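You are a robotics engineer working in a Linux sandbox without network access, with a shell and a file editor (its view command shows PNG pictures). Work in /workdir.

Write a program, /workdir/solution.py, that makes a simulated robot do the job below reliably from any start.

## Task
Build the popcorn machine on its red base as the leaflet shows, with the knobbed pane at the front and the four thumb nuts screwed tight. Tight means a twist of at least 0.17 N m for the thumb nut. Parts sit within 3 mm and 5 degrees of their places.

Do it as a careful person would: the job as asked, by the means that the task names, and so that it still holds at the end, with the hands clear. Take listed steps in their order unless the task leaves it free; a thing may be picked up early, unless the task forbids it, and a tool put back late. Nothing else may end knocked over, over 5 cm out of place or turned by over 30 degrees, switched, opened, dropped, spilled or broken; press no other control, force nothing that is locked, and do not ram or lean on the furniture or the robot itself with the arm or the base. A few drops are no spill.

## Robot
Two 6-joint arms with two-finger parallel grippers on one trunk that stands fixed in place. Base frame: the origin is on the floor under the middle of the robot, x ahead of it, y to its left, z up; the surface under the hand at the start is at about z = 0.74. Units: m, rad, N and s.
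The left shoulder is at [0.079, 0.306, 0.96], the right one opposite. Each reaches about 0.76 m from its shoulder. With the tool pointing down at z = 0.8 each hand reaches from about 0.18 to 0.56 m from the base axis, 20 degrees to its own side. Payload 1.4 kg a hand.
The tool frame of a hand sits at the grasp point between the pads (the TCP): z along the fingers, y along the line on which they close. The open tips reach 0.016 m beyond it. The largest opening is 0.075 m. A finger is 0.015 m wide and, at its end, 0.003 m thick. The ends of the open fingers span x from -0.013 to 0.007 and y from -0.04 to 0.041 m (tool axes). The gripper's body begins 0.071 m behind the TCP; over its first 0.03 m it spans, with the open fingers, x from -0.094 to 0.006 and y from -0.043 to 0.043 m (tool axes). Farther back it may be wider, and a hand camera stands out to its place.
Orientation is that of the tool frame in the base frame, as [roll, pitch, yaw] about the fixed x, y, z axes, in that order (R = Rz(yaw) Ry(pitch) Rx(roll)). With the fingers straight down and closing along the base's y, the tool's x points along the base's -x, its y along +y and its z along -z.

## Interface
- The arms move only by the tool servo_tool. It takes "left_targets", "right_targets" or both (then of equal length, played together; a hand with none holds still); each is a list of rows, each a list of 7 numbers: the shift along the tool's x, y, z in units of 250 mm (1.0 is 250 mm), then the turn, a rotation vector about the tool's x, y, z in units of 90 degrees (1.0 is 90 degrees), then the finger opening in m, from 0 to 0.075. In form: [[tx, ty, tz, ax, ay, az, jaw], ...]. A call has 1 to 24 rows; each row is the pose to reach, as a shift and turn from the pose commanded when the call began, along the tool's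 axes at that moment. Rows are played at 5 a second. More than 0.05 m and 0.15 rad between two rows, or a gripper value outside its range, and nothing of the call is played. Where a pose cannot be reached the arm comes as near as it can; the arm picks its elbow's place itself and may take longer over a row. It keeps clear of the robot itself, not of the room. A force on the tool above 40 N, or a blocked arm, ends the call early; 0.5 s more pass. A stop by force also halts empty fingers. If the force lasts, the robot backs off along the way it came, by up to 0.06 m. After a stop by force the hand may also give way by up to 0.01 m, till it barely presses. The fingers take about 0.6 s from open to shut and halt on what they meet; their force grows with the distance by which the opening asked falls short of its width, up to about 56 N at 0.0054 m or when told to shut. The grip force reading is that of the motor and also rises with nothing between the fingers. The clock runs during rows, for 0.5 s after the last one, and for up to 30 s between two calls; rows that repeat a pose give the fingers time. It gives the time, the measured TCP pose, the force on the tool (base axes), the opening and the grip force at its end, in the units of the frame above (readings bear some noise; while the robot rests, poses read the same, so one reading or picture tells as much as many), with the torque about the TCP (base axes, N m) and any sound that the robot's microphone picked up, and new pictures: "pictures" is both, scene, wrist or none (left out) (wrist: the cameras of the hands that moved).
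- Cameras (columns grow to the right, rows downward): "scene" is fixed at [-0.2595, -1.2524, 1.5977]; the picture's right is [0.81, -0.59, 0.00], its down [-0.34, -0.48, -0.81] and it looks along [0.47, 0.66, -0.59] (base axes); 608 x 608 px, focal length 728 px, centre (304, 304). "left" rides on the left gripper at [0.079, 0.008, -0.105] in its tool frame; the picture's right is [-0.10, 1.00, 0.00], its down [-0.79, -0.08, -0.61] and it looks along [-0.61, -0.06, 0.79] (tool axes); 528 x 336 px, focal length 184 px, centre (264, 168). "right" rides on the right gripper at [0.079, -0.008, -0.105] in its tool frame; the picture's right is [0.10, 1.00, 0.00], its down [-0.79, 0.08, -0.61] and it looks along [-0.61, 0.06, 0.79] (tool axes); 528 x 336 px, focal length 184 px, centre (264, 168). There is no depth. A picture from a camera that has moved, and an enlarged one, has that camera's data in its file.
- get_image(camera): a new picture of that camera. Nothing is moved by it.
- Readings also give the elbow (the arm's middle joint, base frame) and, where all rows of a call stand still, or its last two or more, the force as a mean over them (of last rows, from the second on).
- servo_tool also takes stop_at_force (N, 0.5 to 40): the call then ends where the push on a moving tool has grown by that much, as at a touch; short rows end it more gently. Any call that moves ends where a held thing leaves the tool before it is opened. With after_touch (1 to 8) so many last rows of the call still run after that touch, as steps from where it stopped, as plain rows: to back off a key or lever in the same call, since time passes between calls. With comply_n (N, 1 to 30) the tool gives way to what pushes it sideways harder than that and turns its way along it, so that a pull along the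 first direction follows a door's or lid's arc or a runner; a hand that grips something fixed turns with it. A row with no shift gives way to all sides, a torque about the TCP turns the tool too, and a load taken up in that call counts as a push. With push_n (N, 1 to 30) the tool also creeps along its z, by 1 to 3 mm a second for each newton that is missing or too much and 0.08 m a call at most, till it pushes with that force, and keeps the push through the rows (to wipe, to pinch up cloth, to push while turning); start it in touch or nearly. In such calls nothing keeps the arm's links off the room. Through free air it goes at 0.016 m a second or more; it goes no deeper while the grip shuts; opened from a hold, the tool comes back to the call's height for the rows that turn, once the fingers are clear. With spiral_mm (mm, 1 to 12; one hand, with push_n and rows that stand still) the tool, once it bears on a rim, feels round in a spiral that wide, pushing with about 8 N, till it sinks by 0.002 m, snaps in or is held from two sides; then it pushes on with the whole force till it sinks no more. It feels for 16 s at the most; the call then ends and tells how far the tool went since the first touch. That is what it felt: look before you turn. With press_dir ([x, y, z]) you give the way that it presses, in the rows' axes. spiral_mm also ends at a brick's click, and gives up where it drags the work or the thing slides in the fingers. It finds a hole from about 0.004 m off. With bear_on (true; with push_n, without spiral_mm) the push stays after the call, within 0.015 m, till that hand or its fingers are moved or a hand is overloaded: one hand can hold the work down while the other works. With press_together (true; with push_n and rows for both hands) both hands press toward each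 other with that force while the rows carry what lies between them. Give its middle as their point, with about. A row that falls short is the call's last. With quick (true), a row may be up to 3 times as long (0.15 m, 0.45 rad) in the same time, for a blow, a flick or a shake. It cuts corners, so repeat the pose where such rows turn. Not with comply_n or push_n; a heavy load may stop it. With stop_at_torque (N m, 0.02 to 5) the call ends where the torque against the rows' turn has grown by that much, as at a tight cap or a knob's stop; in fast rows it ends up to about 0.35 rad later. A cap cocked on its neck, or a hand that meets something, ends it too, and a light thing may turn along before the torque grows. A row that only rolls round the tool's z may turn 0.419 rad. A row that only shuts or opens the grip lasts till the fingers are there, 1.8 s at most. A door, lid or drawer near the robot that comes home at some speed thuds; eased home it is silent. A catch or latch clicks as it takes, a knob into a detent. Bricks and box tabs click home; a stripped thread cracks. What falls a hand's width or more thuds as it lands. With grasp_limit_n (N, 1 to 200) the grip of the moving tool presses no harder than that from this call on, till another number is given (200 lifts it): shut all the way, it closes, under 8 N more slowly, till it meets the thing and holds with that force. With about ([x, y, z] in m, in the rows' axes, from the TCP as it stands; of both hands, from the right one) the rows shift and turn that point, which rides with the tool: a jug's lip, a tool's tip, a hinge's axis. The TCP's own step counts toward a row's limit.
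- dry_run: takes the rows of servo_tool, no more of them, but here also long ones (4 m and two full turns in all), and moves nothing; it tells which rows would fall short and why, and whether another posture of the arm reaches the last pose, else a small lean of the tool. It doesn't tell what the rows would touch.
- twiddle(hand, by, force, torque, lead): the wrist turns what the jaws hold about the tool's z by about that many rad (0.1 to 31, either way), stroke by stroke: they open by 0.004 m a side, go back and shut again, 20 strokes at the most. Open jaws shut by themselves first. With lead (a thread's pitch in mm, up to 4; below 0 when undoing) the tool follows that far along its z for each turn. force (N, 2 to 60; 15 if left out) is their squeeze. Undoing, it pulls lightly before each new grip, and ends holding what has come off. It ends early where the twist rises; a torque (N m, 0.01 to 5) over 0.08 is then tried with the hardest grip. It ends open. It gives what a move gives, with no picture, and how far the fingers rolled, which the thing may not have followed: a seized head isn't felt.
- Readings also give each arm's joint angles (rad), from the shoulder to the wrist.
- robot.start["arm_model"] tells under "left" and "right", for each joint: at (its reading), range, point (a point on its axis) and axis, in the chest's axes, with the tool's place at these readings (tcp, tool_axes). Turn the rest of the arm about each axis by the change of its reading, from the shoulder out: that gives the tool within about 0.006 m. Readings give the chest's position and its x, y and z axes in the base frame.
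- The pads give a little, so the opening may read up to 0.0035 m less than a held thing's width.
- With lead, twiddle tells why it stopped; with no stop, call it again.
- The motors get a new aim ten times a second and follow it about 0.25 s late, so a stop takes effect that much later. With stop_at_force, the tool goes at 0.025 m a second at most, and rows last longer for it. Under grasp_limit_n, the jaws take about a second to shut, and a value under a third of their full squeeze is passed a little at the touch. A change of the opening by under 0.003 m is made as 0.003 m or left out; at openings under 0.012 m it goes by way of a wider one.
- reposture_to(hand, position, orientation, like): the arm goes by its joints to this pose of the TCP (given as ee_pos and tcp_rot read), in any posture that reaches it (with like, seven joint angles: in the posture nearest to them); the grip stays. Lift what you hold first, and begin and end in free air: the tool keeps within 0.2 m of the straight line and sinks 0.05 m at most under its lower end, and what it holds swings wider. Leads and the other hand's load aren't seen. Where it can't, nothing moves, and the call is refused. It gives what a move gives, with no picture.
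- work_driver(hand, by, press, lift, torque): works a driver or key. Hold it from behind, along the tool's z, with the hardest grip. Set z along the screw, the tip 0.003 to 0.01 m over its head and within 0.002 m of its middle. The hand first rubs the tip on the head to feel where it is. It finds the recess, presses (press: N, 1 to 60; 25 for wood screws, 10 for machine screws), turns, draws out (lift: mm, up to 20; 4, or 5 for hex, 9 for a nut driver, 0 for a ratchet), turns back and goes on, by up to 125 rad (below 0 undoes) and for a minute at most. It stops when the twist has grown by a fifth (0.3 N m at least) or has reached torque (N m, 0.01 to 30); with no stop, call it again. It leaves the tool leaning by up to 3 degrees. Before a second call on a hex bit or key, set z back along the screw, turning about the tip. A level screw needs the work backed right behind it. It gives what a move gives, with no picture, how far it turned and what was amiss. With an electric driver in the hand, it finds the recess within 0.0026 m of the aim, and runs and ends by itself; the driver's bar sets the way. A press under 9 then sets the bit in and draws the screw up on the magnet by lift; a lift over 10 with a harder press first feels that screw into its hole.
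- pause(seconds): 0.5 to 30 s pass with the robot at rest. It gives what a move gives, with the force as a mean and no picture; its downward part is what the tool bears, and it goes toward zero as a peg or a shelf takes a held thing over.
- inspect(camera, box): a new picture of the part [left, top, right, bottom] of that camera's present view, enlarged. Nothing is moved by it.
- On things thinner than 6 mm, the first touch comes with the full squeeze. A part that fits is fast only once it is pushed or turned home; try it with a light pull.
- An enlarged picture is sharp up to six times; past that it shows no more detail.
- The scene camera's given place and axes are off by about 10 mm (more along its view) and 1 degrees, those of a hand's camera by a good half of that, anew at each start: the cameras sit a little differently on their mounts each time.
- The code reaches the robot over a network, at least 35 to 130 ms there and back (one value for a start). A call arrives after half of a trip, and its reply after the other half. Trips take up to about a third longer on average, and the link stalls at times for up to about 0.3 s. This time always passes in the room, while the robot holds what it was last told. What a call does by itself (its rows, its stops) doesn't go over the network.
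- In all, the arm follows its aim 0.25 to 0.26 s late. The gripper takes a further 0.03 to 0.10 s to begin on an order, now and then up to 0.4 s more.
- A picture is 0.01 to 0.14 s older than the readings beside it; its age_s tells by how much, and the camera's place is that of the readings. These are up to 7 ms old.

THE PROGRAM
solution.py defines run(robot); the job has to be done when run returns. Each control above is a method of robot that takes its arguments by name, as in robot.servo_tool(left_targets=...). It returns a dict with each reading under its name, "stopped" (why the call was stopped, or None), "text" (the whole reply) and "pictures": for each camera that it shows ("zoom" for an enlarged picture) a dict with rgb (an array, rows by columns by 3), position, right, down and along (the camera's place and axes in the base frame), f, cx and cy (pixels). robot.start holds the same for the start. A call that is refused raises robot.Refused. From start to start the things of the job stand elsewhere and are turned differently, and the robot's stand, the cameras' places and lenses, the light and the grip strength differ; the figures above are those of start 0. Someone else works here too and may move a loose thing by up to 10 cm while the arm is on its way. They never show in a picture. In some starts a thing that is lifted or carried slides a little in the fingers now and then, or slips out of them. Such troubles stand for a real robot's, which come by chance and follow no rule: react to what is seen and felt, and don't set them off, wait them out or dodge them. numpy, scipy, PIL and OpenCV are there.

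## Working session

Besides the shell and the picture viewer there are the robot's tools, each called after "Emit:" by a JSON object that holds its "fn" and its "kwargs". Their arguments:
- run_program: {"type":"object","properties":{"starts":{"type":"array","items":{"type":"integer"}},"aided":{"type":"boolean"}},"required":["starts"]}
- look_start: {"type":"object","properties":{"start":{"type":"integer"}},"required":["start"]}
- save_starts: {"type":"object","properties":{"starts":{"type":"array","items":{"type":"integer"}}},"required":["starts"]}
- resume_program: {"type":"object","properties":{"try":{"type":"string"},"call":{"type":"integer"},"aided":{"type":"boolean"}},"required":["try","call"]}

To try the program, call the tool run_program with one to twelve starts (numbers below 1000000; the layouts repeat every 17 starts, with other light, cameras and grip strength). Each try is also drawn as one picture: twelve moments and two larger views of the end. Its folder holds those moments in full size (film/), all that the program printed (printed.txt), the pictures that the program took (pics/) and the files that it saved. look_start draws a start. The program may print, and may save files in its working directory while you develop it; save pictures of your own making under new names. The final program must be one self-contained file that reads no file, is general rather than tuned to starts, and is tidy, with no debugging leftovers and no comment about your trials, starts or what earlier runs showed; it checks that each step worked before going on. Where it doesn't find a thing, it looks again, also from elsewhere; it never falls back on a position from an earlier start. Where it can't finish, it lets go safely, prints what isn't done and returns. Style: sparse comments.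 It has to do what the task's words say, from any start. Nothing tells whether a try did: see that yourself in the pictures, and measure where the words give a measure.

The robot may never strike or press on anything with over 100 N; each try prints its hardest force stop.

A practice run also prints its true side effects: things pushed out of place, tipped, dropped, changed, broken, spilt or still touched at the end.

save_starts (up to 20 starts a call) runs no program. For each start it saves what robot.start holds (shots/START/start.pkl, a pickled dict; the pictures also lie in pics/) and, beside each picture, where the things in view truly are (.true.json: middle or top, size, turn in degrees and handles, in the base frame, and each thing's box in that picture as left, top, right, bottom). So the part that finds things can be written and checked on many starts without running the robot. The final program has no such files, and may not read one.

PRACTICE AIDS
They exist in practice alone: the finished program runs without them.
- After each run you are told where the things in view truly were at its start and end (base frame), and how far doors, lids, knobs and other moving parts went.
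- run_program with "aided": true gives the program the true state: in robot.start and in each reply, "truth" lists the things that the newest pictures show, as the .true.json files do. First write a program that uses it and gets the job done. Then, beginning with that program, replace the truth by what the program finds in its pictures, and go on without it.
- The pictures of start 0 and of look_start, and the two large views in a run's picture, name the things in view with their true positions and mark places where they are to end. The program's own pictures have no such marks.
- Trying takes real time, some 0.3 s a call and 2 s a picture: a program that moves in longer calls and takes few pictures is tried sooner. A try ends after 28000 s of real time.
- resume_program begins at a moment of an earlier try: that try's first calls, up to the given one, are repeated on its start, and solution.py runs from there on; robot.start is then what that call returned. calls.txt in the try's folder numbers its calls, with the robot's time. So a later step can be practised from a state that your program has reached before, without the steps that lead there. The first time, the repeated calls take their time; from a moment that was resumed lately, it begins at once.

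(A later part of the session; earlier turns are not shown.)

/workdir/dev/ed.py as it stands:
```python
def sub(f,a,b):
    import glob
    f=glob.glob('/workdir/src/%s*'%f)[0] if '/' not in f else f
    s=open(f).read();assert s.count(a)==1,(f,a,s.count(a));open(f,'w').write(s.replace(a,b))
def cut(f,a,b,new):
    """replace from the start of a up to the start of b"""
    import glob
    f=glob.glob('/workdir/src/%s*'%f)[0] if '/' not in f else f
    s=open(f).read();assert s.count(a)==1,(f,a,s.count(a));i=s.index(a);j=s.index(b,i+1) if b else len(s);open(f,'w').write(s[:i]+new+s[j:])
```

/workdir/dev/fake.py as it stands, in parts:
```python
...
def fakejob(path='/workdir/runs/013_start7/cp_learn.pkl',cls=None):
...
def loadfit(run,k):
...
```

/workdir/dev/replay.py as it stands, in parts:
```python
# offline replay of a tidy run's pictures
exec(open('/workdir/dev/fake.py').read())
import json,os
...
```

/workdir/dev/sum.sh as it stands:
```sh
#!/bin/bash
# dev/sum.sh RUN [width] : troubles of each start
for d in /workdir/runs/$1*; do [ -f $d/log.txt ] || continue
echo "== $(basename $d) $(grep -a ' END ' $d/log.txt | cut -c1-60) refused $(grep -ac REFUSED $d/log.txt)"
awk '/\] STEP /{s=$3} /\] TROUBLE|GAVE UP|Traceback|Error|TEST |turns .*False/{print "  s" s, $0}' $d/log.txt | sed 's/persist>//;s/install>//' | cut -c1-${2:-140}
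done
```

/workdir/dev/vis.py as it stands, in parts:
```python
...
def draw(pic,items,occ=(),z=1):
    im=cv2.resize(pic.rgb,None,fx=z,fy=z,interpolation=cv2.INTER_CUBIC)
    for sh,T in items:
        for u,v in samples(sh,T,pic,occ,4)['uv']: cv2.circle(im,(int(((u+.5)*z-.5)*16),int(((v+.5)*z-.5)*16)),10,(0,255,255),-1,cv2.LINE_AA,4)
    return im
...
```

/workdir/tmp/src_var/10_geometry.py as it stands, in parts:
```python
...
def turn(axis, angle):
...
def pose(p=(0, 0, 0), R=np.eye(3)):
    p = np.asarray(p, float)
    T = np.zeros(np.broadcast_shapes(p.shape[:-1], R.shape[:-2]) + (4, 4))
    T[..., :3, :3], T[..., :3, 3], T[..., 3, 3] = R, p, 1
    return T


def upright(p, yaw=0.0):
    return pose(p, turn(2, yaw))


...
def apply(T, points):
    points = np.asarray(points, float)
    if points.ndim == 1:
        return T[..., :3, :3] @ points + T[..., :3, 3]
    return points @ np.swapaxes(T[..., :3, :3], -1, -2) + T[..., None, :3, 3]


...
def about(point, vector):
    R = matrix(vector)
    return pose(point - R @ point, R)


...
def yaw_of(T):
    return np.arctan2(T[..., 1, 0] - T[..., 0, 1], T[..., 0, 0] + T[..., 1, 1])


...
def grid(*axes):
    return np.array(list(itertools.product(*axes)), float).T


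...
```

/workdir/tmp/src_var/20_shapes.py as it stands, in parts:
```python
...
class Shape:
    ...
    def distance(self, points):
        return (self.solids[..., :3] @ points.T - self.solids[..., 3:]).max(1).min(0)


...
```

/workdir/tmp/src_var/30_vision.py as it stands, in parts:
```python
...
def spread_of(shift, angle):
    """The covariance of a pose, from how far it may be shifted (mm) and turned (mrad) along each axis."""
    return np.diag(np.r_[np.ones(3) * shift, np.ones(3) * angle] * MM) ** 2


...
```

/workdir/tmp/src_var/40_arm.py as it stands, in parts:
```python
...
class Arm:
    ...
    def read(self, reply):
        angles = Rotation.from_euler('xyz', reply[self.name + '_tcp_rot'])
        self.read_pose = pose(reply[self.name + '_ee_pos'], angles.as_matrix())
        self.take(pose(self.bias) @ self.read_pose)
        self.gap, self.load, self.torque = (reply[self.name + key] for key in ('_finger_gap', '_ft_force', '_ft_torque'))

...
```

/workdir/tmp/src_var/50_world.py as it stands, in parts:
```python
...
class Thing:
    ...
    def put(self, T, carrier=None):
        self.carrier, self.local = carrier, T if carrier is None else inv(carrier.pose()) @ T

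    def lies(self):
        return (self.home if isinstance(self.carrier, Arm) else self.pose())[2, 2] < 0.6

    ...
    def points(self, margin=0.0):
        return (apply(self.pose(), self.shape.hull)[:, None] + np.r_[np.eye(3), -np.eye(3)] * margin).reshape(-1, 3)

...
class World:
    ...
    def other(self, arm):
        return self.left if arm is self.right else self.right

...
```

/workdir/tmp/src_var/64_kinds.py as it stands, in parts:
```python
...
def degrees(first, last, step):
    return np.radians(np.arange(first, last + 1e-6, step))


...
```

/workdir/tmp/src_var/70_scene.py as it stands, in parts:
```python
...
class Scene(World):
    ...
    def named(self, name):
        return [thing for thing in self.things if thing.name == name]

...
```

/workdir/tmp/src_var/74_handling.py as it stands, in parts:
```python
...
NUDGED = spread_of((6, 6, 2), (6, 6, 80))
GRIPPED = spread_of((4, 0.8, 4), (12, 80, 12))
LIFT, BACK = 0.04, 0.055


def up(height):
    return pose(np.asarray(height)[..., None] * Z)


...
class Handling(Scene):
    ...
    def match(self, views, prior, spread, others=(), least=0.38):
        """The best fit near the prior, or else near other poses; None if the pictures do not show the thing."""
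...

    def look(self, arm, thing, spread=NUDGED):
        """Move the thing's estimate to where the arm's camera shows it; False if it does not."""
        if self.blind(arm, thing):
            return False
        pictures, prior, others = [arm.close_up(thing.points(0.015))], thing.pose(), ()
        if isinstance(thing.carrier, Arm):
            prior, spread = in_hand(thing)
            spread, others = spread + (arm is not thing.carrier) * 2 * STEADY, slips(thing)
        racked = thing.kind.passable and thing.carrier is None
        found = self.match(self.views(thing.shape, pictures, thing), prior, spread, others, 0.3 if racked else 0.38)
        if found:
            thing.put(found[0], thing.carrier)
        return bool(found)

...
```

```bash
cd /workdir; sed -n 26,45p dev/fake.py; awk '/TEST DROP lid/{p=1} p{print; if(++n>75) exit}' runs/040_start211/log.txt | cut -c1-170; awk '/TEST DROP cup/{p=1} p{print; if(++n>50) exit}' runs/040_start212/log.txt | cut -c1-220; python - <<'E'
import cv2,glob,numpy as np
fs=['runs/040_start205/fits/0209_22.jpg','runs/040_start205/fits/0230_24.jpg','runs/040_start212/fits/0208_26.jpg','runs/040_start212/fits/0228_28.jpg']+sorted(glob.glob('runs/040_start211/fits/03[2-9]*.jpg'))[:4]+sorted(glob.glob('runs/040_start212/fits/18[1-6]*.jpg'))[:4]
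ims=[cv2.resize(cv2.imread(f),(480,305)) for f in fs]
for im,f in zip(ims,fs): cv2.putText(im,f[14:],(3,16),0,.5,(0,255,255),2)
ims+=[0*ims[0]]*(-len(ims)%4)
cv2.imwrite('tmp/x.png',np.vstack([np.hstack(ims[i:i+4]) for i in range(0,len(ims),4)]))
E
```

```text
            job.table_edge=c[0]-.138
        elif n in KINDS and 'pane' not in n and n!='post': job.add(n,upright((c[0],c[1],.74+KINDS[n].floor+.002*(n=='roof')),yaw))
    job.base=job.named('base')[0];return job
def loadfit(run,k):
    f=sorted(glob.glob('/workdir/runs/%s*/fits/*_%s.pkl'%(run,k)))[0];d=pickle.load(open(f,'rb'));name,T,prior,score,pics=d[:5];views=[]
    shape=KINDS[name[:-2]].shape if name[:-2] in KINDS else KINDS['base'].shape
    for rgb,fo,c,PT,tl,jaw,grey,sc in pics:
        p=Picture.__new__(Picture);p.rgb,p.f,p.centre,p.T,p.tool,p.jaw=rgb,fo,c,PT,tl,jaw;p.size=np.array(rgb.shape[1::-1]);p.smooth=cv2.GaussianBlur(rgb.astype(np.float32),(0,0),.7);p.arm=types.SimpleNamespace(grey=grey)
        scr=[]
        for so,op,ST,g in sc:
            s=Shape();s.solids,s.opaque=so,op;scr.append((s,ST,g))
        views.append((shape,p,scr))
    return name,T,prior,score,views
[307] TEST DROP lid 2 0 roof [ 591.6 -550.   784.5]
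[311] TEST FELL [('popping pot lid', array([ 578., -551.,  775.]), 18)]
[313] CHECKPOINT trouble_0313 time 426
[313] TROUBLE the lid is not where it was persist>install>fetch>pick>grip>send>send:754
[314] view right 0.27 0.62 0.0 0.0
[318]    fit 0318_73 lid/r 0.00 0.00 [ -1.5  -2.6  -2.2   5.7   9.1 -84.1]
[320] view left 0.53 0.99 0.0 0.0
[325]    fit 0325_74 lid/l 0.00 0.00 [ -7.3   7.9  -0.2   3.1  -4.2 286.8]
[328] locate lid [(np.float64(0.28), array([-44.8,   4.1,   8. ]))]
[328] direct lid 1.28
[333]    fit 0333_75 lid/r 0.00 0.54 [  -0.2   -6.    -2.6    0.1    0.7 -155.5]
[335] CHECKPOINT trouble_0335 time 464
[335] TROUBLE the lid is not where it was persist>install>fetch>pick>pick>grasp:1547
[336] view right 0.27 0.54 0.12 0.0
[340]    fit 0340_76 lid/r 0.00 0.94 [ -0.7   2.9   2.2  -6.   -2.3 -24.6]
[342] view left 0.53 0.99 0.12 0.0
[347]    fit 0347_77 lid/l 0.00 0.69 [  6.2 -26.1   1.2 -18.2   2.2 -76.7]
[350] locate lid [(np.float64(0.23), array([-1. ,  3.3, -0.4]))]
[350] view right 0.17 0.45 0.18 0.0
[353] locate lid [(np.float64(0.24), array([-0.7, -1.7,  1.8]))]
[355] locate lid [(np.float64(0.07), array([130.4,  76.4,  -8.3]))]
[355] view right 0.18 0.81 0.12 0.0
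[358] locate lid [(np.float64(0.05), array([ 15.8, -48. ,  -0.4]))]
[404] locate lid [(np.float64(0.11), array([-126.2,  737.3,   -8. ]))]
[404] view left 0.22 0.9 0.35 0.0
[407] locate lid [(np.float64(0.12), array([144.3,  -7.8,  -0.2]))]
[409] locate lid [(np.float64(0.08), array([-263.6, -198.6,   -7.9]))]
[409] view right 0.17 0.38 0.0 0.0
[412] locate lid [(np.float64(0.03), array([ -0.5, -16. ,   0.1]))]
[458] locate lid [(np.float64(0.07), array([  42.5, -186.6,   -8.1]))]
[458] view right 0.18 0.95 0.08 0.0
[461] locate lid [(np.float64(0.07), array([96.8,  4.3, -0.1]))]
[463] locate lid [(np.float64(0.07), array([-352.9,  403.9,   -8.2]))]
[463] view right 0.19 -0.39 0.0 0.0
[466] locate lid [(np.float64(0.14), array([-48.8,  29. ,   0.1]))]
[469] CHECKPOINT trouble_0469 time 638
[469] TROUBLE the lid was not found again persist>refind>search:2374
[469] view right 0.26 0.61 0.12 0.0
[473]    fit 0473_78 lid/r 0.00 0.93 [ 2.5 -2.3 -0.5 13.5 12.  21.5]
[475] view left 0.53 0.89 0.12 0.0
[480]    fit 0480_79 lid/l 0.00 0.73 [ 10.3 -21.3  -1.4  13.3  14.7 -30.5]
[483] locate lid [(np.float64(0.28), array([ 1.8, -1.8, -0.1]))]
[483] direct lid 1.25
[488]    fit 0488_80 lid/r 0.00 0.88 [ 2.9  1.9 -0.8 -2.4  2.9 23.6]
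[490] CHECKPOINT trouble_0490 time 672
[490] TROUBLE the lid is not where it was persist>install>fetch>pick>pick>grasp:1547
[491] view right 0.26 0.53 0.12 0.0
[495]    fit 0495_81 lid/r 0.00 0.88 [ -1.9  -1.4  -0.7  13.8   4.6 -51. ]
[497] view left 0.48 0.99 0.12 0.0
[502]    fit 0502_82 lid/l 0.00 0.82 [-5.2 -2.3  3.6  2.7 -0.3 86.1]
[505] locate lid [(np.float64(0.33), array([-1.8, -0.7,  0.1]))]
[505] direct lid 1.23
[510]    fit 0510_83 lid/r 0.00 0.97 [ -3.8   5.5   7.   -5.8  -8.1 108.4]
[512] CHECKPOINT trouble_0512 time 710
[512] TROUBLE the lid is not where it was persist>install>fetch>pick>pick>grasp:1547
[513] view right 0.27 0.45 0.12 0.0
[517]    fit 0517_84 lid/r 0.00 0.86 [ -0.2   3.2   2.2   1.6 -11.2  37. ]
[519] view left 0.53 0.97 0.12 0.0
[524]    fit 0524_85 lid/l 0.00 0.89 [ -0.6  -5.1   1.4  19.2  -7.1 167.8]
[527] locate lid [(np.float64(0.33), array([ 0.1,  2.5, -0.4]))]
[527] direct lid 1.27
[532]    fit 0532_86 lid/r 0.00 0.89 [   9.8  -11.2    1.9   10.1   -6.9 -174.9]
[534] CHECKPOINT trouble_0534 time 748
[534] TROUBLE the lid is not where it was persist>install>fetch>pick>pick>grasp:1547
[535] view right 0.26 0.53 0.12 0.0
[539]    fit 0539_87 lid/r 0.00 0.94 [ -0.3  -0.9  -0.6  14.6  -0.3 -95.6]
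[541] view left 0.52 0.92 0.12 0.0
[546]    fit 0546_88 lid/l 0.00 0.95 [  7.9 -18.9  -1.6   5.5 -14.1 -33.1]
[549] locate lid [(np.float64(0.3), array([ 0.5, -0.7,  0.2]))]
[549] direct lid 1.3
[554]    fit 0554_89 lid/r 0.00 0.79 [  0.4  -3.3   2.6  -2.   -6.5 -37.6]
[556] CHECKPOINT trouble_0556 time 785
[556] TROUBLE the lid is not where it was persist>install>fetch>pick>pick>grasp:1547
[557] view right 0.28 0.48 0.12 0.0
[561]    fit 0561_90 lid/r 0.00 0.81 [  0.3   1.7   1.1  -4.7  -6.9 153.4]
[563] view left 0.51 0.97 0.12 0.0
[1802] TEST DROP cup 1 0 heater [ 279.3 -473.5  793.2]
[1806] TEST FELL []
[1808] CHECKPOINT trouble_1808 time 3211
[1808] TROUBLE the cup is not where it was persist>install>fetch>pick>grip>send>send:754
[1809] view right 0.25 -0.17 0.0 0.0
[1813]    fit 1813_530 cup/r 0.00 0.90 [ 10.8  15.    4.   -3.    6.2 -22.2]
[1815] view left 0.46 0.69 0.0 0.0
[1820]    fit 1820_531 cup/l 0.00 0.13 [-27.6   3.7  -0.4  16.5   2.  -40.8]
[1823] locate cup [(np.float64(0.42), array([ 98.8, -68.6,  -0.2])), (np.float64(0.24), array([101. , -43.4,  16.9])), (np.float64(0.38), array([ 87. , -56.6,  31.7]))]
[1823] view right 0.19 0.03 0.0 0.0
[1826] locate cup [(np.float64(0.31), array([ 2.9, -0.2,  0. ])), (np.float64(0.14), array([ 21.2, -10.5,  17. ])), (np.float64(0.18), array([-5.8, 13.7, 29.8]))]
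[1826] direct cup 0.77
[1832]    fit 1832_532 cup/r 0.00 0.68 [ 1.9 -1.1  0.3 -3.5 -8.9 18.8]
[1834] CHECKPOINT trouble_1834 time 3265
[1834] TROUBLE the cup is not where it was persist>install>fetch>pick>pick>grasp:1547
[1835] view right 0.25 0.15 0.0 0.0
[1839]    fit 1839_533 cup/r 0.39 0.77 [ 0.7 -0.9 -0.6  0.1  0.2  9. ]
[1841] view right 0.19 0.02 0.0 0.0
[1844] locate cup [(np.float64(0.36), array([-1. ,  0.4,  0.6])), (np.float64(0.15), array([ 7.7, 24.9, 18.1])), (np.float64(0.18), array([-14.2,   7.7,  29.6]))]
[1844] direct cup 0.82
[1849]    fit 1849_534 cup/r 0.00 0.63 [  0.5  -2.7   1.3   2.5  -0.1 -85.5]
[1851] CHECKPOINT trouble_1851 time 3291
[1851] TROUBLE the cup is not where it was persist>install>fetch>pick>pick>grasp:1547
[1852] view right 0.26 0.13 0.0 0.0
[1856]    fit 1856_535 cup/r 0.40 0.76 [-0.5 -1.7 -0.8 -0.3  0.1 -1.2]
[1858] view right 0.19 -0.12 0.0 0.0
[1861] locate cup [(np.float64(0.56), array([-1.2,  3.3,  1. ])), (np.float64(0.15), array([ 20.7, -10.8,  17.3])), (np.float64(0.14), array([-13.7,  24.6,  31.9]))]
[1861] direct cup 0.83
[1866]    fit 1866_536 cup/r 0.00 0.67 [  1.7  -3.7   1.7  -5.4   0.6 -45.6]
[1868] CHECKPOINT trouble_1868 time 3317
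[1868] TROUBLE the cup is not where it was persist>install>fetch>pick>pick>grasp:1547
[1869] view right 0.27 0.02 0.0 0.0
[1873]    fit 1873_537 cup/r 0.46 0.90 [ 2.7 -0.8 -1.  -0.4 -1.  -3.2]
[1875] view right 0.18 0.07 0.0 0.0
[1878] locate cup [(np.float64(0.29), array([-0.9, -0.9,  0.8])), (np.float64(0.12), array([  0.5, -21.9,  18. ])), (np.float64(0.23), array([-12.5,  18. ,  29.7]))]
[1878] direct cup 0.84
[1883]    fit 1883_538 cup/r 0.00 0.64 [ 2.5  0.   1.4 -7.8 -2.7 51.1]
[1885] CHECKPOINT trouble_1885 time 3345
[1885] TROUBLE the cup is not where it was persist>install>fetch>pick>pick>grasp:1547
[1886] view right 0.27 0.18 0.0 0.0
[1890]    fit 1890_539 cup/r 0.38 0.76 [ 2.1  1.3 -0.7  0.   0.6  2.3]
[1892] view right 0.18 0.06 0.0 0.0
[1895] locate cup [(np.float64(0.31), array([-3.4, -1.7,  1. ])), (np.float64(0.12), array([-28.9,  -1.5,  18.9])), (np.float64(0.24), array([-2.7, 21.1, 29.6]))]
[1895] direct cup 0.82
[1900]    fit 1900_540 cup/r 0.00 0.60 [   3.4    0.3    2.3    4.2    5.9 -113.7]
[1902] CHECKPOINT trouble_1902 time 3372
[1902] TROUBLE the cup is not where it was persist>install>fetch>pick>pick>grasp:1547
[1903] view right 0.27 0.08 0.0 0.0
[1907]    fit 1907_541 cup/r 0.40 0.82 [ 2.5  1.2 -1.  -0.2 -0.2 -3.5]
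[1909] view right 0.19 0.26 0.0 0.0
[1912] locate cup [(np.float64(0.19), array([-0.5, -0.2,  0.3])), (np.float64(0.15), array([19.6, 10. , 17.6])), (np.float64(0.44), array([-20.1,   2.8,  28.4]))]
```

View /workdir/tmp/x.png

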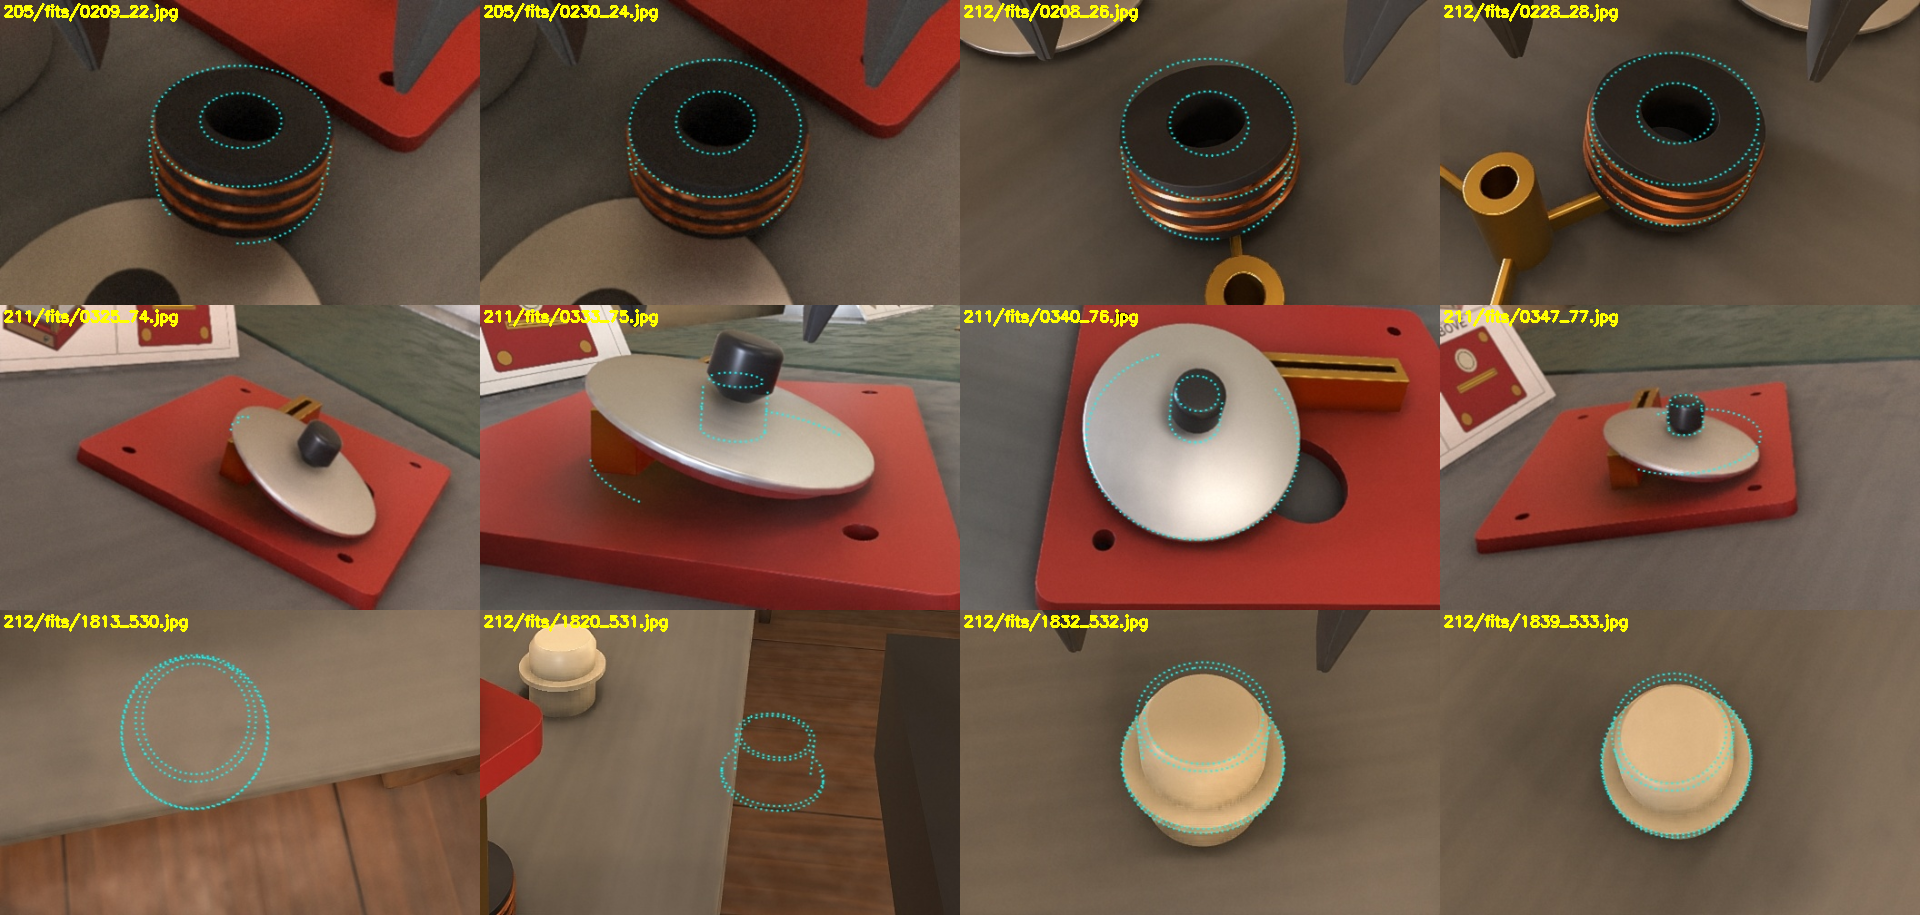

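```bash
cd /workdir; dev/sum.sh 040 150 | grep -v "heater is not\|cup is not where\|lid is not where\|TEST FELL" ; grep -n "def cup_shape" -A8 src/20_shapes.py; grep -n "def heater_shape" -A8 src/20_shapes.py;  grep -n "def lid_shape" -A8 src/20_shapes.py; grep -a "TRUTH 19" runs/040_start211/log.txt | cut -c1-700
```

```text
== 040_start101 [2184] END wall 6432 cpu 435 sim 3628 refused 0
  s9 [757] TROUBLE no view for the left arm seat>approach>view:1510
  s10 [865] TROUBLE the narrow pane is not where it was seat>approach>sight:1972
  s10 [975] TROUBLE the narrow pane did not go in seat:2264
  s12 [1183] TROUBLE the knobbed pane does not sit right install:2303
  s12 [1245] TROUBLE the knobbed pane does not sit right install:2303
== 040_start203 [2024] END wall 6255 cpu 378 sim 3585 refused 0
  s1 [182] TEST DROP heater 2 0 lid [ 425.4 -248.5  787.6]
  s13 [1193] TROUBLE the roof is not where it was fetch>relay>pick>pick>grasp:1547
== 040_start204 [1753] END wall 5749 cpu 391 sim 3142 refused 0
  s0 [138] TEST DROP pan 1 0 roof [ 366.7 -667.5  801.3]
  s0 [144] TROUBLE the pan is not where it was fetch>pick>grip>send>send:754
  s14 [1042] TEST DROP nut 1 1 nut [ 269.5 -103.3  789.5]
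  s14 [1048] TROUBLE the nut is not where it was fetch>relay>pick>grip>send>send:754
== 040_start205 [1964] END wall 5382 cpu 467 sim 3441 refused 0
  s1 [177] TEST DROP heater 2 0 lid [ 466.2 -372.2  788.4]
  s11 [1051] TROUBLE the wide pane is not where it was fetch>pick>pick>grasp:1538
  s18 [1831] TEST DROP cup 1 1 heater [ 353.8 -521.2  782.8]
== 040_start206 [1675] END wall 5769 cpu 399 sim 3037 refused 0
  s2 [220] TEST DROP pot 1 3 lid [ 517.7 -437.4  794.8]
  s2 [226] TROUBLE the pot is not where it was fetch>pick>grip>send>send:754
  s15 [1106] TEST DROP nut 2 4 nut [285.3  92.4 801.9]
  s15 [1112] TROUBLE the nut is not where it was fetch>pick>grip>send>send:754
  s16 [1276] TROUBLE the nut is not where it was fetch>pick>pick>grasp:1547
== 040_start207 [1600] END wall 5324 cpu 339 sim 2928 refused 0
  s3 [256] TEST DROP stirrer 2 0 lid [ 401.1 -337.9  795.9]
  s3 [262] TROUBLE the stirrer is not where it was fetch>relay>pick>grip>send>send:754
  s13 [918] TEST DROP roof 1 0 nut [ 306.9 -529.8  797.4]
  s13 [924] TROUBLE the roof is not where it was fetch>pick>grip>send>send:754
== 040_start208 [1752] END wall 5662 cpu 334 sim 2992 refused 0
  s4 [317] TEST DROP lid 1 0 roof [ 488.3 -330.6  789.3]
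  s17 [1476] TEST DROP nut 1 10 nut [334.1 103.8 805.7]
  s17 [1482] TROUBLE the nut is not where it was fetch>pick>grip>send>send:754
== 040_start209 [1826] END wall 5746 cpu 360 sim 3097 refused 0
  s2 [230] TEST DROP pot 2 2 lid [ 434.2 -360.2  800. ]
  s2 [236] TROUBLE the pot is not where it was fetch>pick>grip>send>send:754
  s3 [297] TROUBLE the stirrer is not where it was fetch>pick>pick>grasp:1547
  s18 [1700] TEST DROP cup 1 0 cup [347.6 -45.3 785.1]
== 040_start210 [1802] END wall 5846 cpu 406 sim 3256 refused 0
  s3 [262] TEST DROP stirrer 1 0 lid [ 335.7 -180.9  786.9]
  s3 [268] TROUBLE the stirrer is not where it was fetch>pick>grip>send>send:754
  s8 [657] TEST DROP post 1 0 nut [502.6 262.3 795.7]
  s8 [663] TROUBLE the post is not where it was fetch>relay>pick>grip>send>send:754
  s8 [682] TROUBLE the post could not be brought within reach fetch:1689
  s8 [683] TROUBLE the post could not be brought within reach fetch:1689
  s8 [684] TROUBLE the post could not be brought within reach fetch:1689
  s8 [685] TROUBLE the post could not be brought within reach fetch:1689
  s8 [686] TROUBLE the post could not be brought within reach fetch:1689
  s8 [687] TROUBLE the post could not be brought within reach fetch:1689
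  s8 [757] TROUBLE the post could not be brought within reach fetch:1689
== 040_start211 [2546] END wall 7020 cpu 569 sim 4332 refused 0
  s4 [307] TEST DROP lid 2 0 roof [ 591.6 -550.   784.5]
  s4 [469] TROUBLE the lid was not found again refind>search:2374
  s4 [734] TROUBLE the lid was not found again refind>search:2374
  s9 [1162] TROUBLE the narrow pane does not sit right install:2303
  s13 [1652] TROUBLE the roof did not go in seat:2264
  s16 [2018] TEST DROP nut 1 0 nut [385. 125. 794.]
  s16 [2024] TROUBLE the nut is not where it was fetch>pick>grip>send>send:754
  s19 [2496] TROUBLE the sign is not where it was seat>approach>sight:1972
== 040_start212 [2096] END wall 5671 cpu 466 sim 3690 refused 0
  s1 [176] TEST DROP heater 1 0 stirrer [ 322.7 -363.4  791.5]
  s10 [972] TROUBLE the right arm is held back fetch>pick>pick>grasp>reach:800
  s10 [988] TROUBLE the right arm is held back fetch>pick>pick>reach:800
  s18 [1802] TEST DROP cup 1 0 heater [ 279.3 -473.5  793.2]
== 040_start213 [1814] END wall 5878 cpu 373 sim 3205 refused 0
  s0 [136] TEST DROP pan 2 0 heater [ 315.7 -433.7  790.7]
  s0 [142] TROUBLE the pan is not where it was fetch>pick>grip>send>send:754
  s0 [169] TROUBLE the right arm is held back fetch>pick>pick>grasp>reach:800
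  s3 [320] TROUBLE the stirrer is not where it was fetch>pick>pick>grasp:1547
  s13 [1047] TEST DROP roof 1 4 nut [ 559.8 -505.4  783.2]
  s13 [1053] TROUBLE the roof is not where it was fetch>relay>pick>grip>send>send:754
  s17 [1532] TROUBLE the nut is not where it was fetch>pick>pick>grasp:1547
210:def cup_shape(d=40.5, h=42, inner=36, flange=53.2, f0=18.3, f1=21):
211-    shape = Shape().cone(d - 1, f1, d, h).ring(d, h).ring(inner, h).cone(flange, f0, flange, f1).ring(flange, f0).ring(flange, f1)
212-    return shape.drum(d - 3, 0, d - 1, f0).paint('cream', circle(38, h)).paint('cream', circle(d, 32))
213-
214-
215-def pane_rack():
216-    return Shape(2 * PI).box(165, 232, 0, 27, (0, 97))
217-
218-
133:def heater_shape(d=50, h=22, hole=23, coil=52):
134-    shape = Shape().drum(d, 0, d, h).outline(coil, 4, coil, 18).ring(d, h).ring(hole, h).ring(d, 0)
135-    return shape.paint('black', circle(37, h))
136-
137-
138-def pot_shape(d=88, h=48, inner=82, hole=9, floor=3):
139-    shape = Shape().ring(d, h).ring(inner, h).ring(hole, floor).drum(d, 0, d, floor).outline(d, 5, d, h)
140-    return shape.tube(d, 3, 0, h).paint('steel', circle(50, floor)).paint('steel', circle(d, 30))
141-
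151:def lid_shape(d=92, rim=7, knob=21.5, neck=14, h=31):
152-    shape = Shape().ring(d, rim).drum(d, rim - 2, d, rim).drum(d, rim, knob, neck).cone(knob, neck, knob, h - 2).ring(knob, neck).ring(18, h)
153-    return shape.paint('black', circle(9, h, 6)).paint('black', circle(knob, 22, 6)).paint('steel', circle(70, rim + 3))
154-
155-
156-def roof_shape(a=202, b=172, t=8, hole=8):
157-    shape = Shape(2 * PI).block(a, b, 0, t).ring(42, t, (0, 36))
158-    for z, i in itertools.product((0, t), (-1, 1)):
159-        shape.path([(i * a / 2, 9 - b / 2, z), (i * a / 2, b / 2 - 9, z)])
[2545] TRUTH 19 [('pan', [-1.0, -1.0, 6.0], 0), ('heater', [-1.0, -0.0, 10.0], 0), ('pot', [-1.0, 1.0, 45.0], 0), ('stirrer', [-5.0, -7.0, 42.0], 0), ('post', [-80.0, 65.0, 59.0], 0), ('post', [-80.0, -65.0, 59.0], 0), ('post', [79.0, 65.0, 59.0], 0), ('post', [79.0, -65.0, 59.0], 0), ('wide pane', [-1.0, 66.0, 64.0], 0), ('narrow pane', [79.0, 1.0, 64.0], 0), ('narrow pane', [-81.0, 0.0, 64.0], 0), ('knobbed pane', [-1.0, -72.0, 64.0], 0), ('roof', [-1.0, 1.0, 144.0], 0), ('sign', [-1.0, -9.0, 174.0], 2)]
```

```bash
cd /workdir; sed -n 36,135p src/10_geometry.py
```

```text
def turn(axis, angle):
    angle = np.asarray(angle, float)
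    i, j = (axis + 1) % 3, (axis + 2) % 3
    R = np.zeros(angle.shape + (3, 3))
    R[..., axis, axis] = 1
    R[..., i, i] = R[..., j, j] = np.cos(angle)
    R[..., j, i] = np.sin(angle)
    R[..., i, j] = -np.sin(angle)
    return R


def pose(p=(0, 0, 0), R=np.eye(3)):
    p = np.asarray(p, float)
    T = np.zeros(np.broadcast_shapes(p.shape[:-1], R.shape[:-2]) + (4, 4))
    T[..., :3, :3], T[..., :3, 3], T[..., 3, 3] = R, p, 1
    return T


def upright(p, yaw=0.0):
    return pose(p, turn(2, yaw))


def inv(T):
    R = np.swapaxes(T[..., :3, :3], -1, -2)
    return pose(-(R @ T[..., :3, 3:])[..., 0], R)


def apply(T, points):
    points = np.asarray(points, float)
    if points.ndim == 1:
        return T[..., :3, :3] @ points + T[..., :3, 3]
    return points @ np.swapaxes(T[..., :3, :3], -1, -2) + T[..., None, :3, 3]


def matrix(vector):
    return Rotation.from_rotvec(vector).as_matrix()


def nudge(T, d):
    """T shifted by d[:3] and turned about its own origin by d[3:], in outer axes."""
    d = np.asarray(d, float)
    return pose(T[..., :3, 3] + d[..., :3], matrix(d[..., 3:]) @ T[..., :3, :3])


def diff(A, B):
    R = A[..., :3, :3] @ np.swapaxes(B[..., :3, :3], -1, -2)
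    return np.concatenate([A[..., :3, 3] - B[..., :3, 3], Rotation.from_matrix(R).as_rotvec()], -1)


def between(A, B, count):
    return nudge(A, np.linspace(0, 1, count + 1)[1:, None] * diff(B, A))


def about(point, vector):
    R = matrix(vector)
    return pose(point - R @ point, R)


def lever(offset):
    """Takes a small shift and turn about one point to the same about a point this far from it."""
    return np.block([[np.eye(3), np.cross(offset, np.eye(3))], [np.zeros((3, 3)), np.eye(3)]])


def yaw_of(T):
    return np.arctan2(T[..., 1, 0] - T[..., 0, 1], T[..., 0, 0] + T[..., 1, 1])


def wrap(angle, period=2 * PI):
    return (angle + period / 2) % period - period / 2


def unit(v):
    return v / np.maximum(norm(v, axis=-1, keepdims=True), 1e-12)


def grid(*axes):
    return np.array(list(itertools.product(*axes)), float).T


def tool(p, heading=0.0, pitch=0.0, roll=0.0):
    """Tool pose: fingers down, then pitched towards the heading and rolled."""
    return pose(p, turn(2, heading) @ turn(1, PI - np.asarray(pitch)) @ turn(2, roll))


# ---------------------------------------------------------------- kinematics

AXES = (2, 1, 1, 1, 0, 2)
LINKS = np.array([(0, 0, 0), (20, 0, 0), (0, 0, 264), (-60, 0, 245), (0, 0, 74), (0, 0, 0)]) * MM
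TIP = np.array([44, 0, 166.3]) * MM
LOW = np.array([-2.583, -1.536, 0.035, -1.536, -1.536, -2.059])
HIGH = np.array([2.583, 2.059, 3.054, 1.536, 1.536, 2.059])
MASSES = ((1, 1.3, (0, 0, .13)), (2, 1.0, (-.05, 0, .13)), (3, .45, (0, 0, .05)), (5, 1.0, (0, 0, .08)))


def shoulder(side):
    return np.array([0.06, 0.3 * side, 0.96])


def frames(q, side):
```

```bash
cd /workdir/dev; cat > e2.py <<'E'
exec(open('ed.py').read())
sub('74',"GRIPPED = ","PERCHED = spread_of((6, 6, 5), (90, 90, 80))\nGRIPPED = ")
sub('74',"LIFT, BACK = 0.04, 0.055\n","LIFT, BACK = 0.04, 0.055\nLOW_PARTS = ('pan', 'heater', 'pot', 'stirrer', 'lid', 'roof', 'nut', 'cup')\n")
sub('74',"    def look(self, arm, thing, spread=NUDGED):",'''    def touching(self, thing):
        """The things on or against which a low, loose part may have fallen."""
        if thing.carrier or thing.name not in LOW_PARTS:
            return []
        return [other for other in self.things if other is not thing and other.distance(thing.points()[::6]).min() < 0.008]

    def perches(self, thing):
        """Poses, near its present one, in which a part rests level or aslant on the things that it touches."""
        T, hull = thing.pose(), thing.shape.hull
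        heading, tilt = np.c_[[0, 0], grid(degrees(0, 315, 45), (0.2, 0.35))]
        poses = about(apply(T, thing.kind.level * Z), turn(2, heading) @ X * tilt[:, None]) @ upright(T[:3, 3], yaw_of(T))
        poses = up(self.table - apply(poses, hull)[..., 2].min(1))[:, None] @ up(np.arange(0, 0.05, 0.002)) @ poses[:, None]
        free = np.min([other.distance(apply(poses, hull)).min(-1) for other in self.touching(thing)], 0) > -0.002
        return poses[np.arange(len(poses)), free.argmax(1)]

    def look(self, arm, thing, spread=NUDGED):''')
sub('74',"""        racked = thing.kind.passable""","""        elif self.doubt and self.touching(thing) and not thing.lies():
            spread, others = spread + PERCHED, self.perches(thing)
        racked = thing.kind.passable""")
E
python e2.py; cd ..; cat > dev/t87.py <<'E'
exec(open('/workdir/dev/fake.py').read())
np.set_printoptions(precision=1,suppress=True,linewidth=220)
def seen(*a): pass
ims=[]
for run,ks,true in(('040_start205',(22,24,27,23,28),(471,-368,756,11)),('040_start212',(26,28,30,27,29),(342,-369,757,13)),('040_start211',(75,80,83,86,89,76,78,81),(578,-551,775,18))):
    cps=sorted(glob.glob('/workdir/runs/%s/cp_trouble_*'%run))
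    for k in ks:
        name,T,prior,score,views=loadfit(run,k);n=int(glob.glob('/workdir/runs/%s/fits/*_%d.pkl'%(run,k))[0].split('/')[-1][:4])
        job=fakejob(next(c for c in cps if int(c[-8:-4])>n));th=job.named(name[:-2])[0];th.put(prior);t0=time.time()
        tt=job.touching(th);f=job.match(views,prior,NUDGED+PERCHED,job.perches(th) if tt else ())
        print(run,k,[t.name for t in tt],'%.2f'%score,f and ('%.2f'%f[1],apply(f[0],th.shape.hull[:,2].max()/2*Z)*1000-true[:3],np.degrees(np.arccos(f[0][2,2])).round(),true[3]),'%.1fs'%(time.time()-t0))
        ims.append(cv2.resize(draw(views[0],f[0] if f else prior)[::-1,::-1,::-1],(320,204)))
cv2.imwrite('/workdir/tmp/x.png',np.vstack([np.hstack(ims[i:i+6]) for i in range(0,18,6)]))
E
OMP_NUM_THREADS=1 python dev/t87.py
```

```text
040_start205 22 ['lid'] 0.00 ('0.39', array([-7.1, -2.6,  1.6]), np.float64(5.0), 11) 1.5s
040_start205 24 ['lid'] 0.00 ('0.40', array([-6.5, -4.3,  1.4]), np.float64(11.0), 11) 1.5s
040_start205 27 ['lid'] 0.00 ('0.39', array([-5.7, -4. ,  1.8]), np.float64(4.0), 11) 1.4s
040_start205 23 ['lid'] 0.40 ('0.43', array([-6.7, -4.3,  1.9]), np.float64(4.0), 11) 1.4s
040_start205 28 ['lid'] 0.40 ('0.57', array([-8. , -4.5,  5.2]), np.float64(10.0), 11) 1.4s
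040_start212 26 ['stirrer'] 0.00 ('0.60', array([-3.4, -0. ,  1.7]), np.float64(13.0), 13) 1.5s
040_start212 28 ['stirrer'] 0.00 ('0.61', array([-2.9, -2.3,  1.7]), np.float64(12.0), 13) 1.5s
040_start212 30 ['stirrer'] 0.00 ('0.56', array([-3.1, -0.1,  1.7]), np.float64(13.0), 13) 1.5s
040_start212 27 ['stirrer'] 0.50 ('0.64', array([-3.7, -0.4,  6. ]), np.float64(9.0), 13) 0.8s
040_start212 29 ['stirrer'] 0.55 ('0.65', array([-4.1, -1.2,  5.9]), np.float64(8.0), 13) 0.7s
040_start211 75 ['roof'] 0.00 ('0.70', array([-0.1, -2.9, -1.6]), np.float64(18.0), 18) 1.1s
040_start211 80 ['roof'] 0.00 ('0.78', array([ 0.9, -3.4, -1.1]), np.float64(18.0), 18) 0.2s
040_start211 83 ['roof'] 0.00 ('0.77', array([ 0.9, -3.4, -1.2]), np.float64(18.0), 18) 0.3s
040_start211 86 ['roof'] 0.00 ('0.73', array([ 1.1, -4.6, -0.9]), np.float64(18.0), 18) 0.2s
040_start211 89 ['roof'] 0.00 ('0.75', array([ 1.2, -3.3, -1.2]), np.float64(18.0), 18) 1.1s
040_start211 76 ['roof'] 0.00 ('0.78', array([ 1.5, -3.2, -1.2]), np.float64(18.0), 18) 0.1s
040_start211 78 ['roof'] 0.00 ('0.80', array([ 1.9, -3.9, -1.7]), np.float64(18.0), 18) 0.1s
040_start211 81 ['roof'] 0.00 ('0.83', array([ 1.2, -4.9, -1.9]), np.float64(18.0), 18) 0.1s
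```

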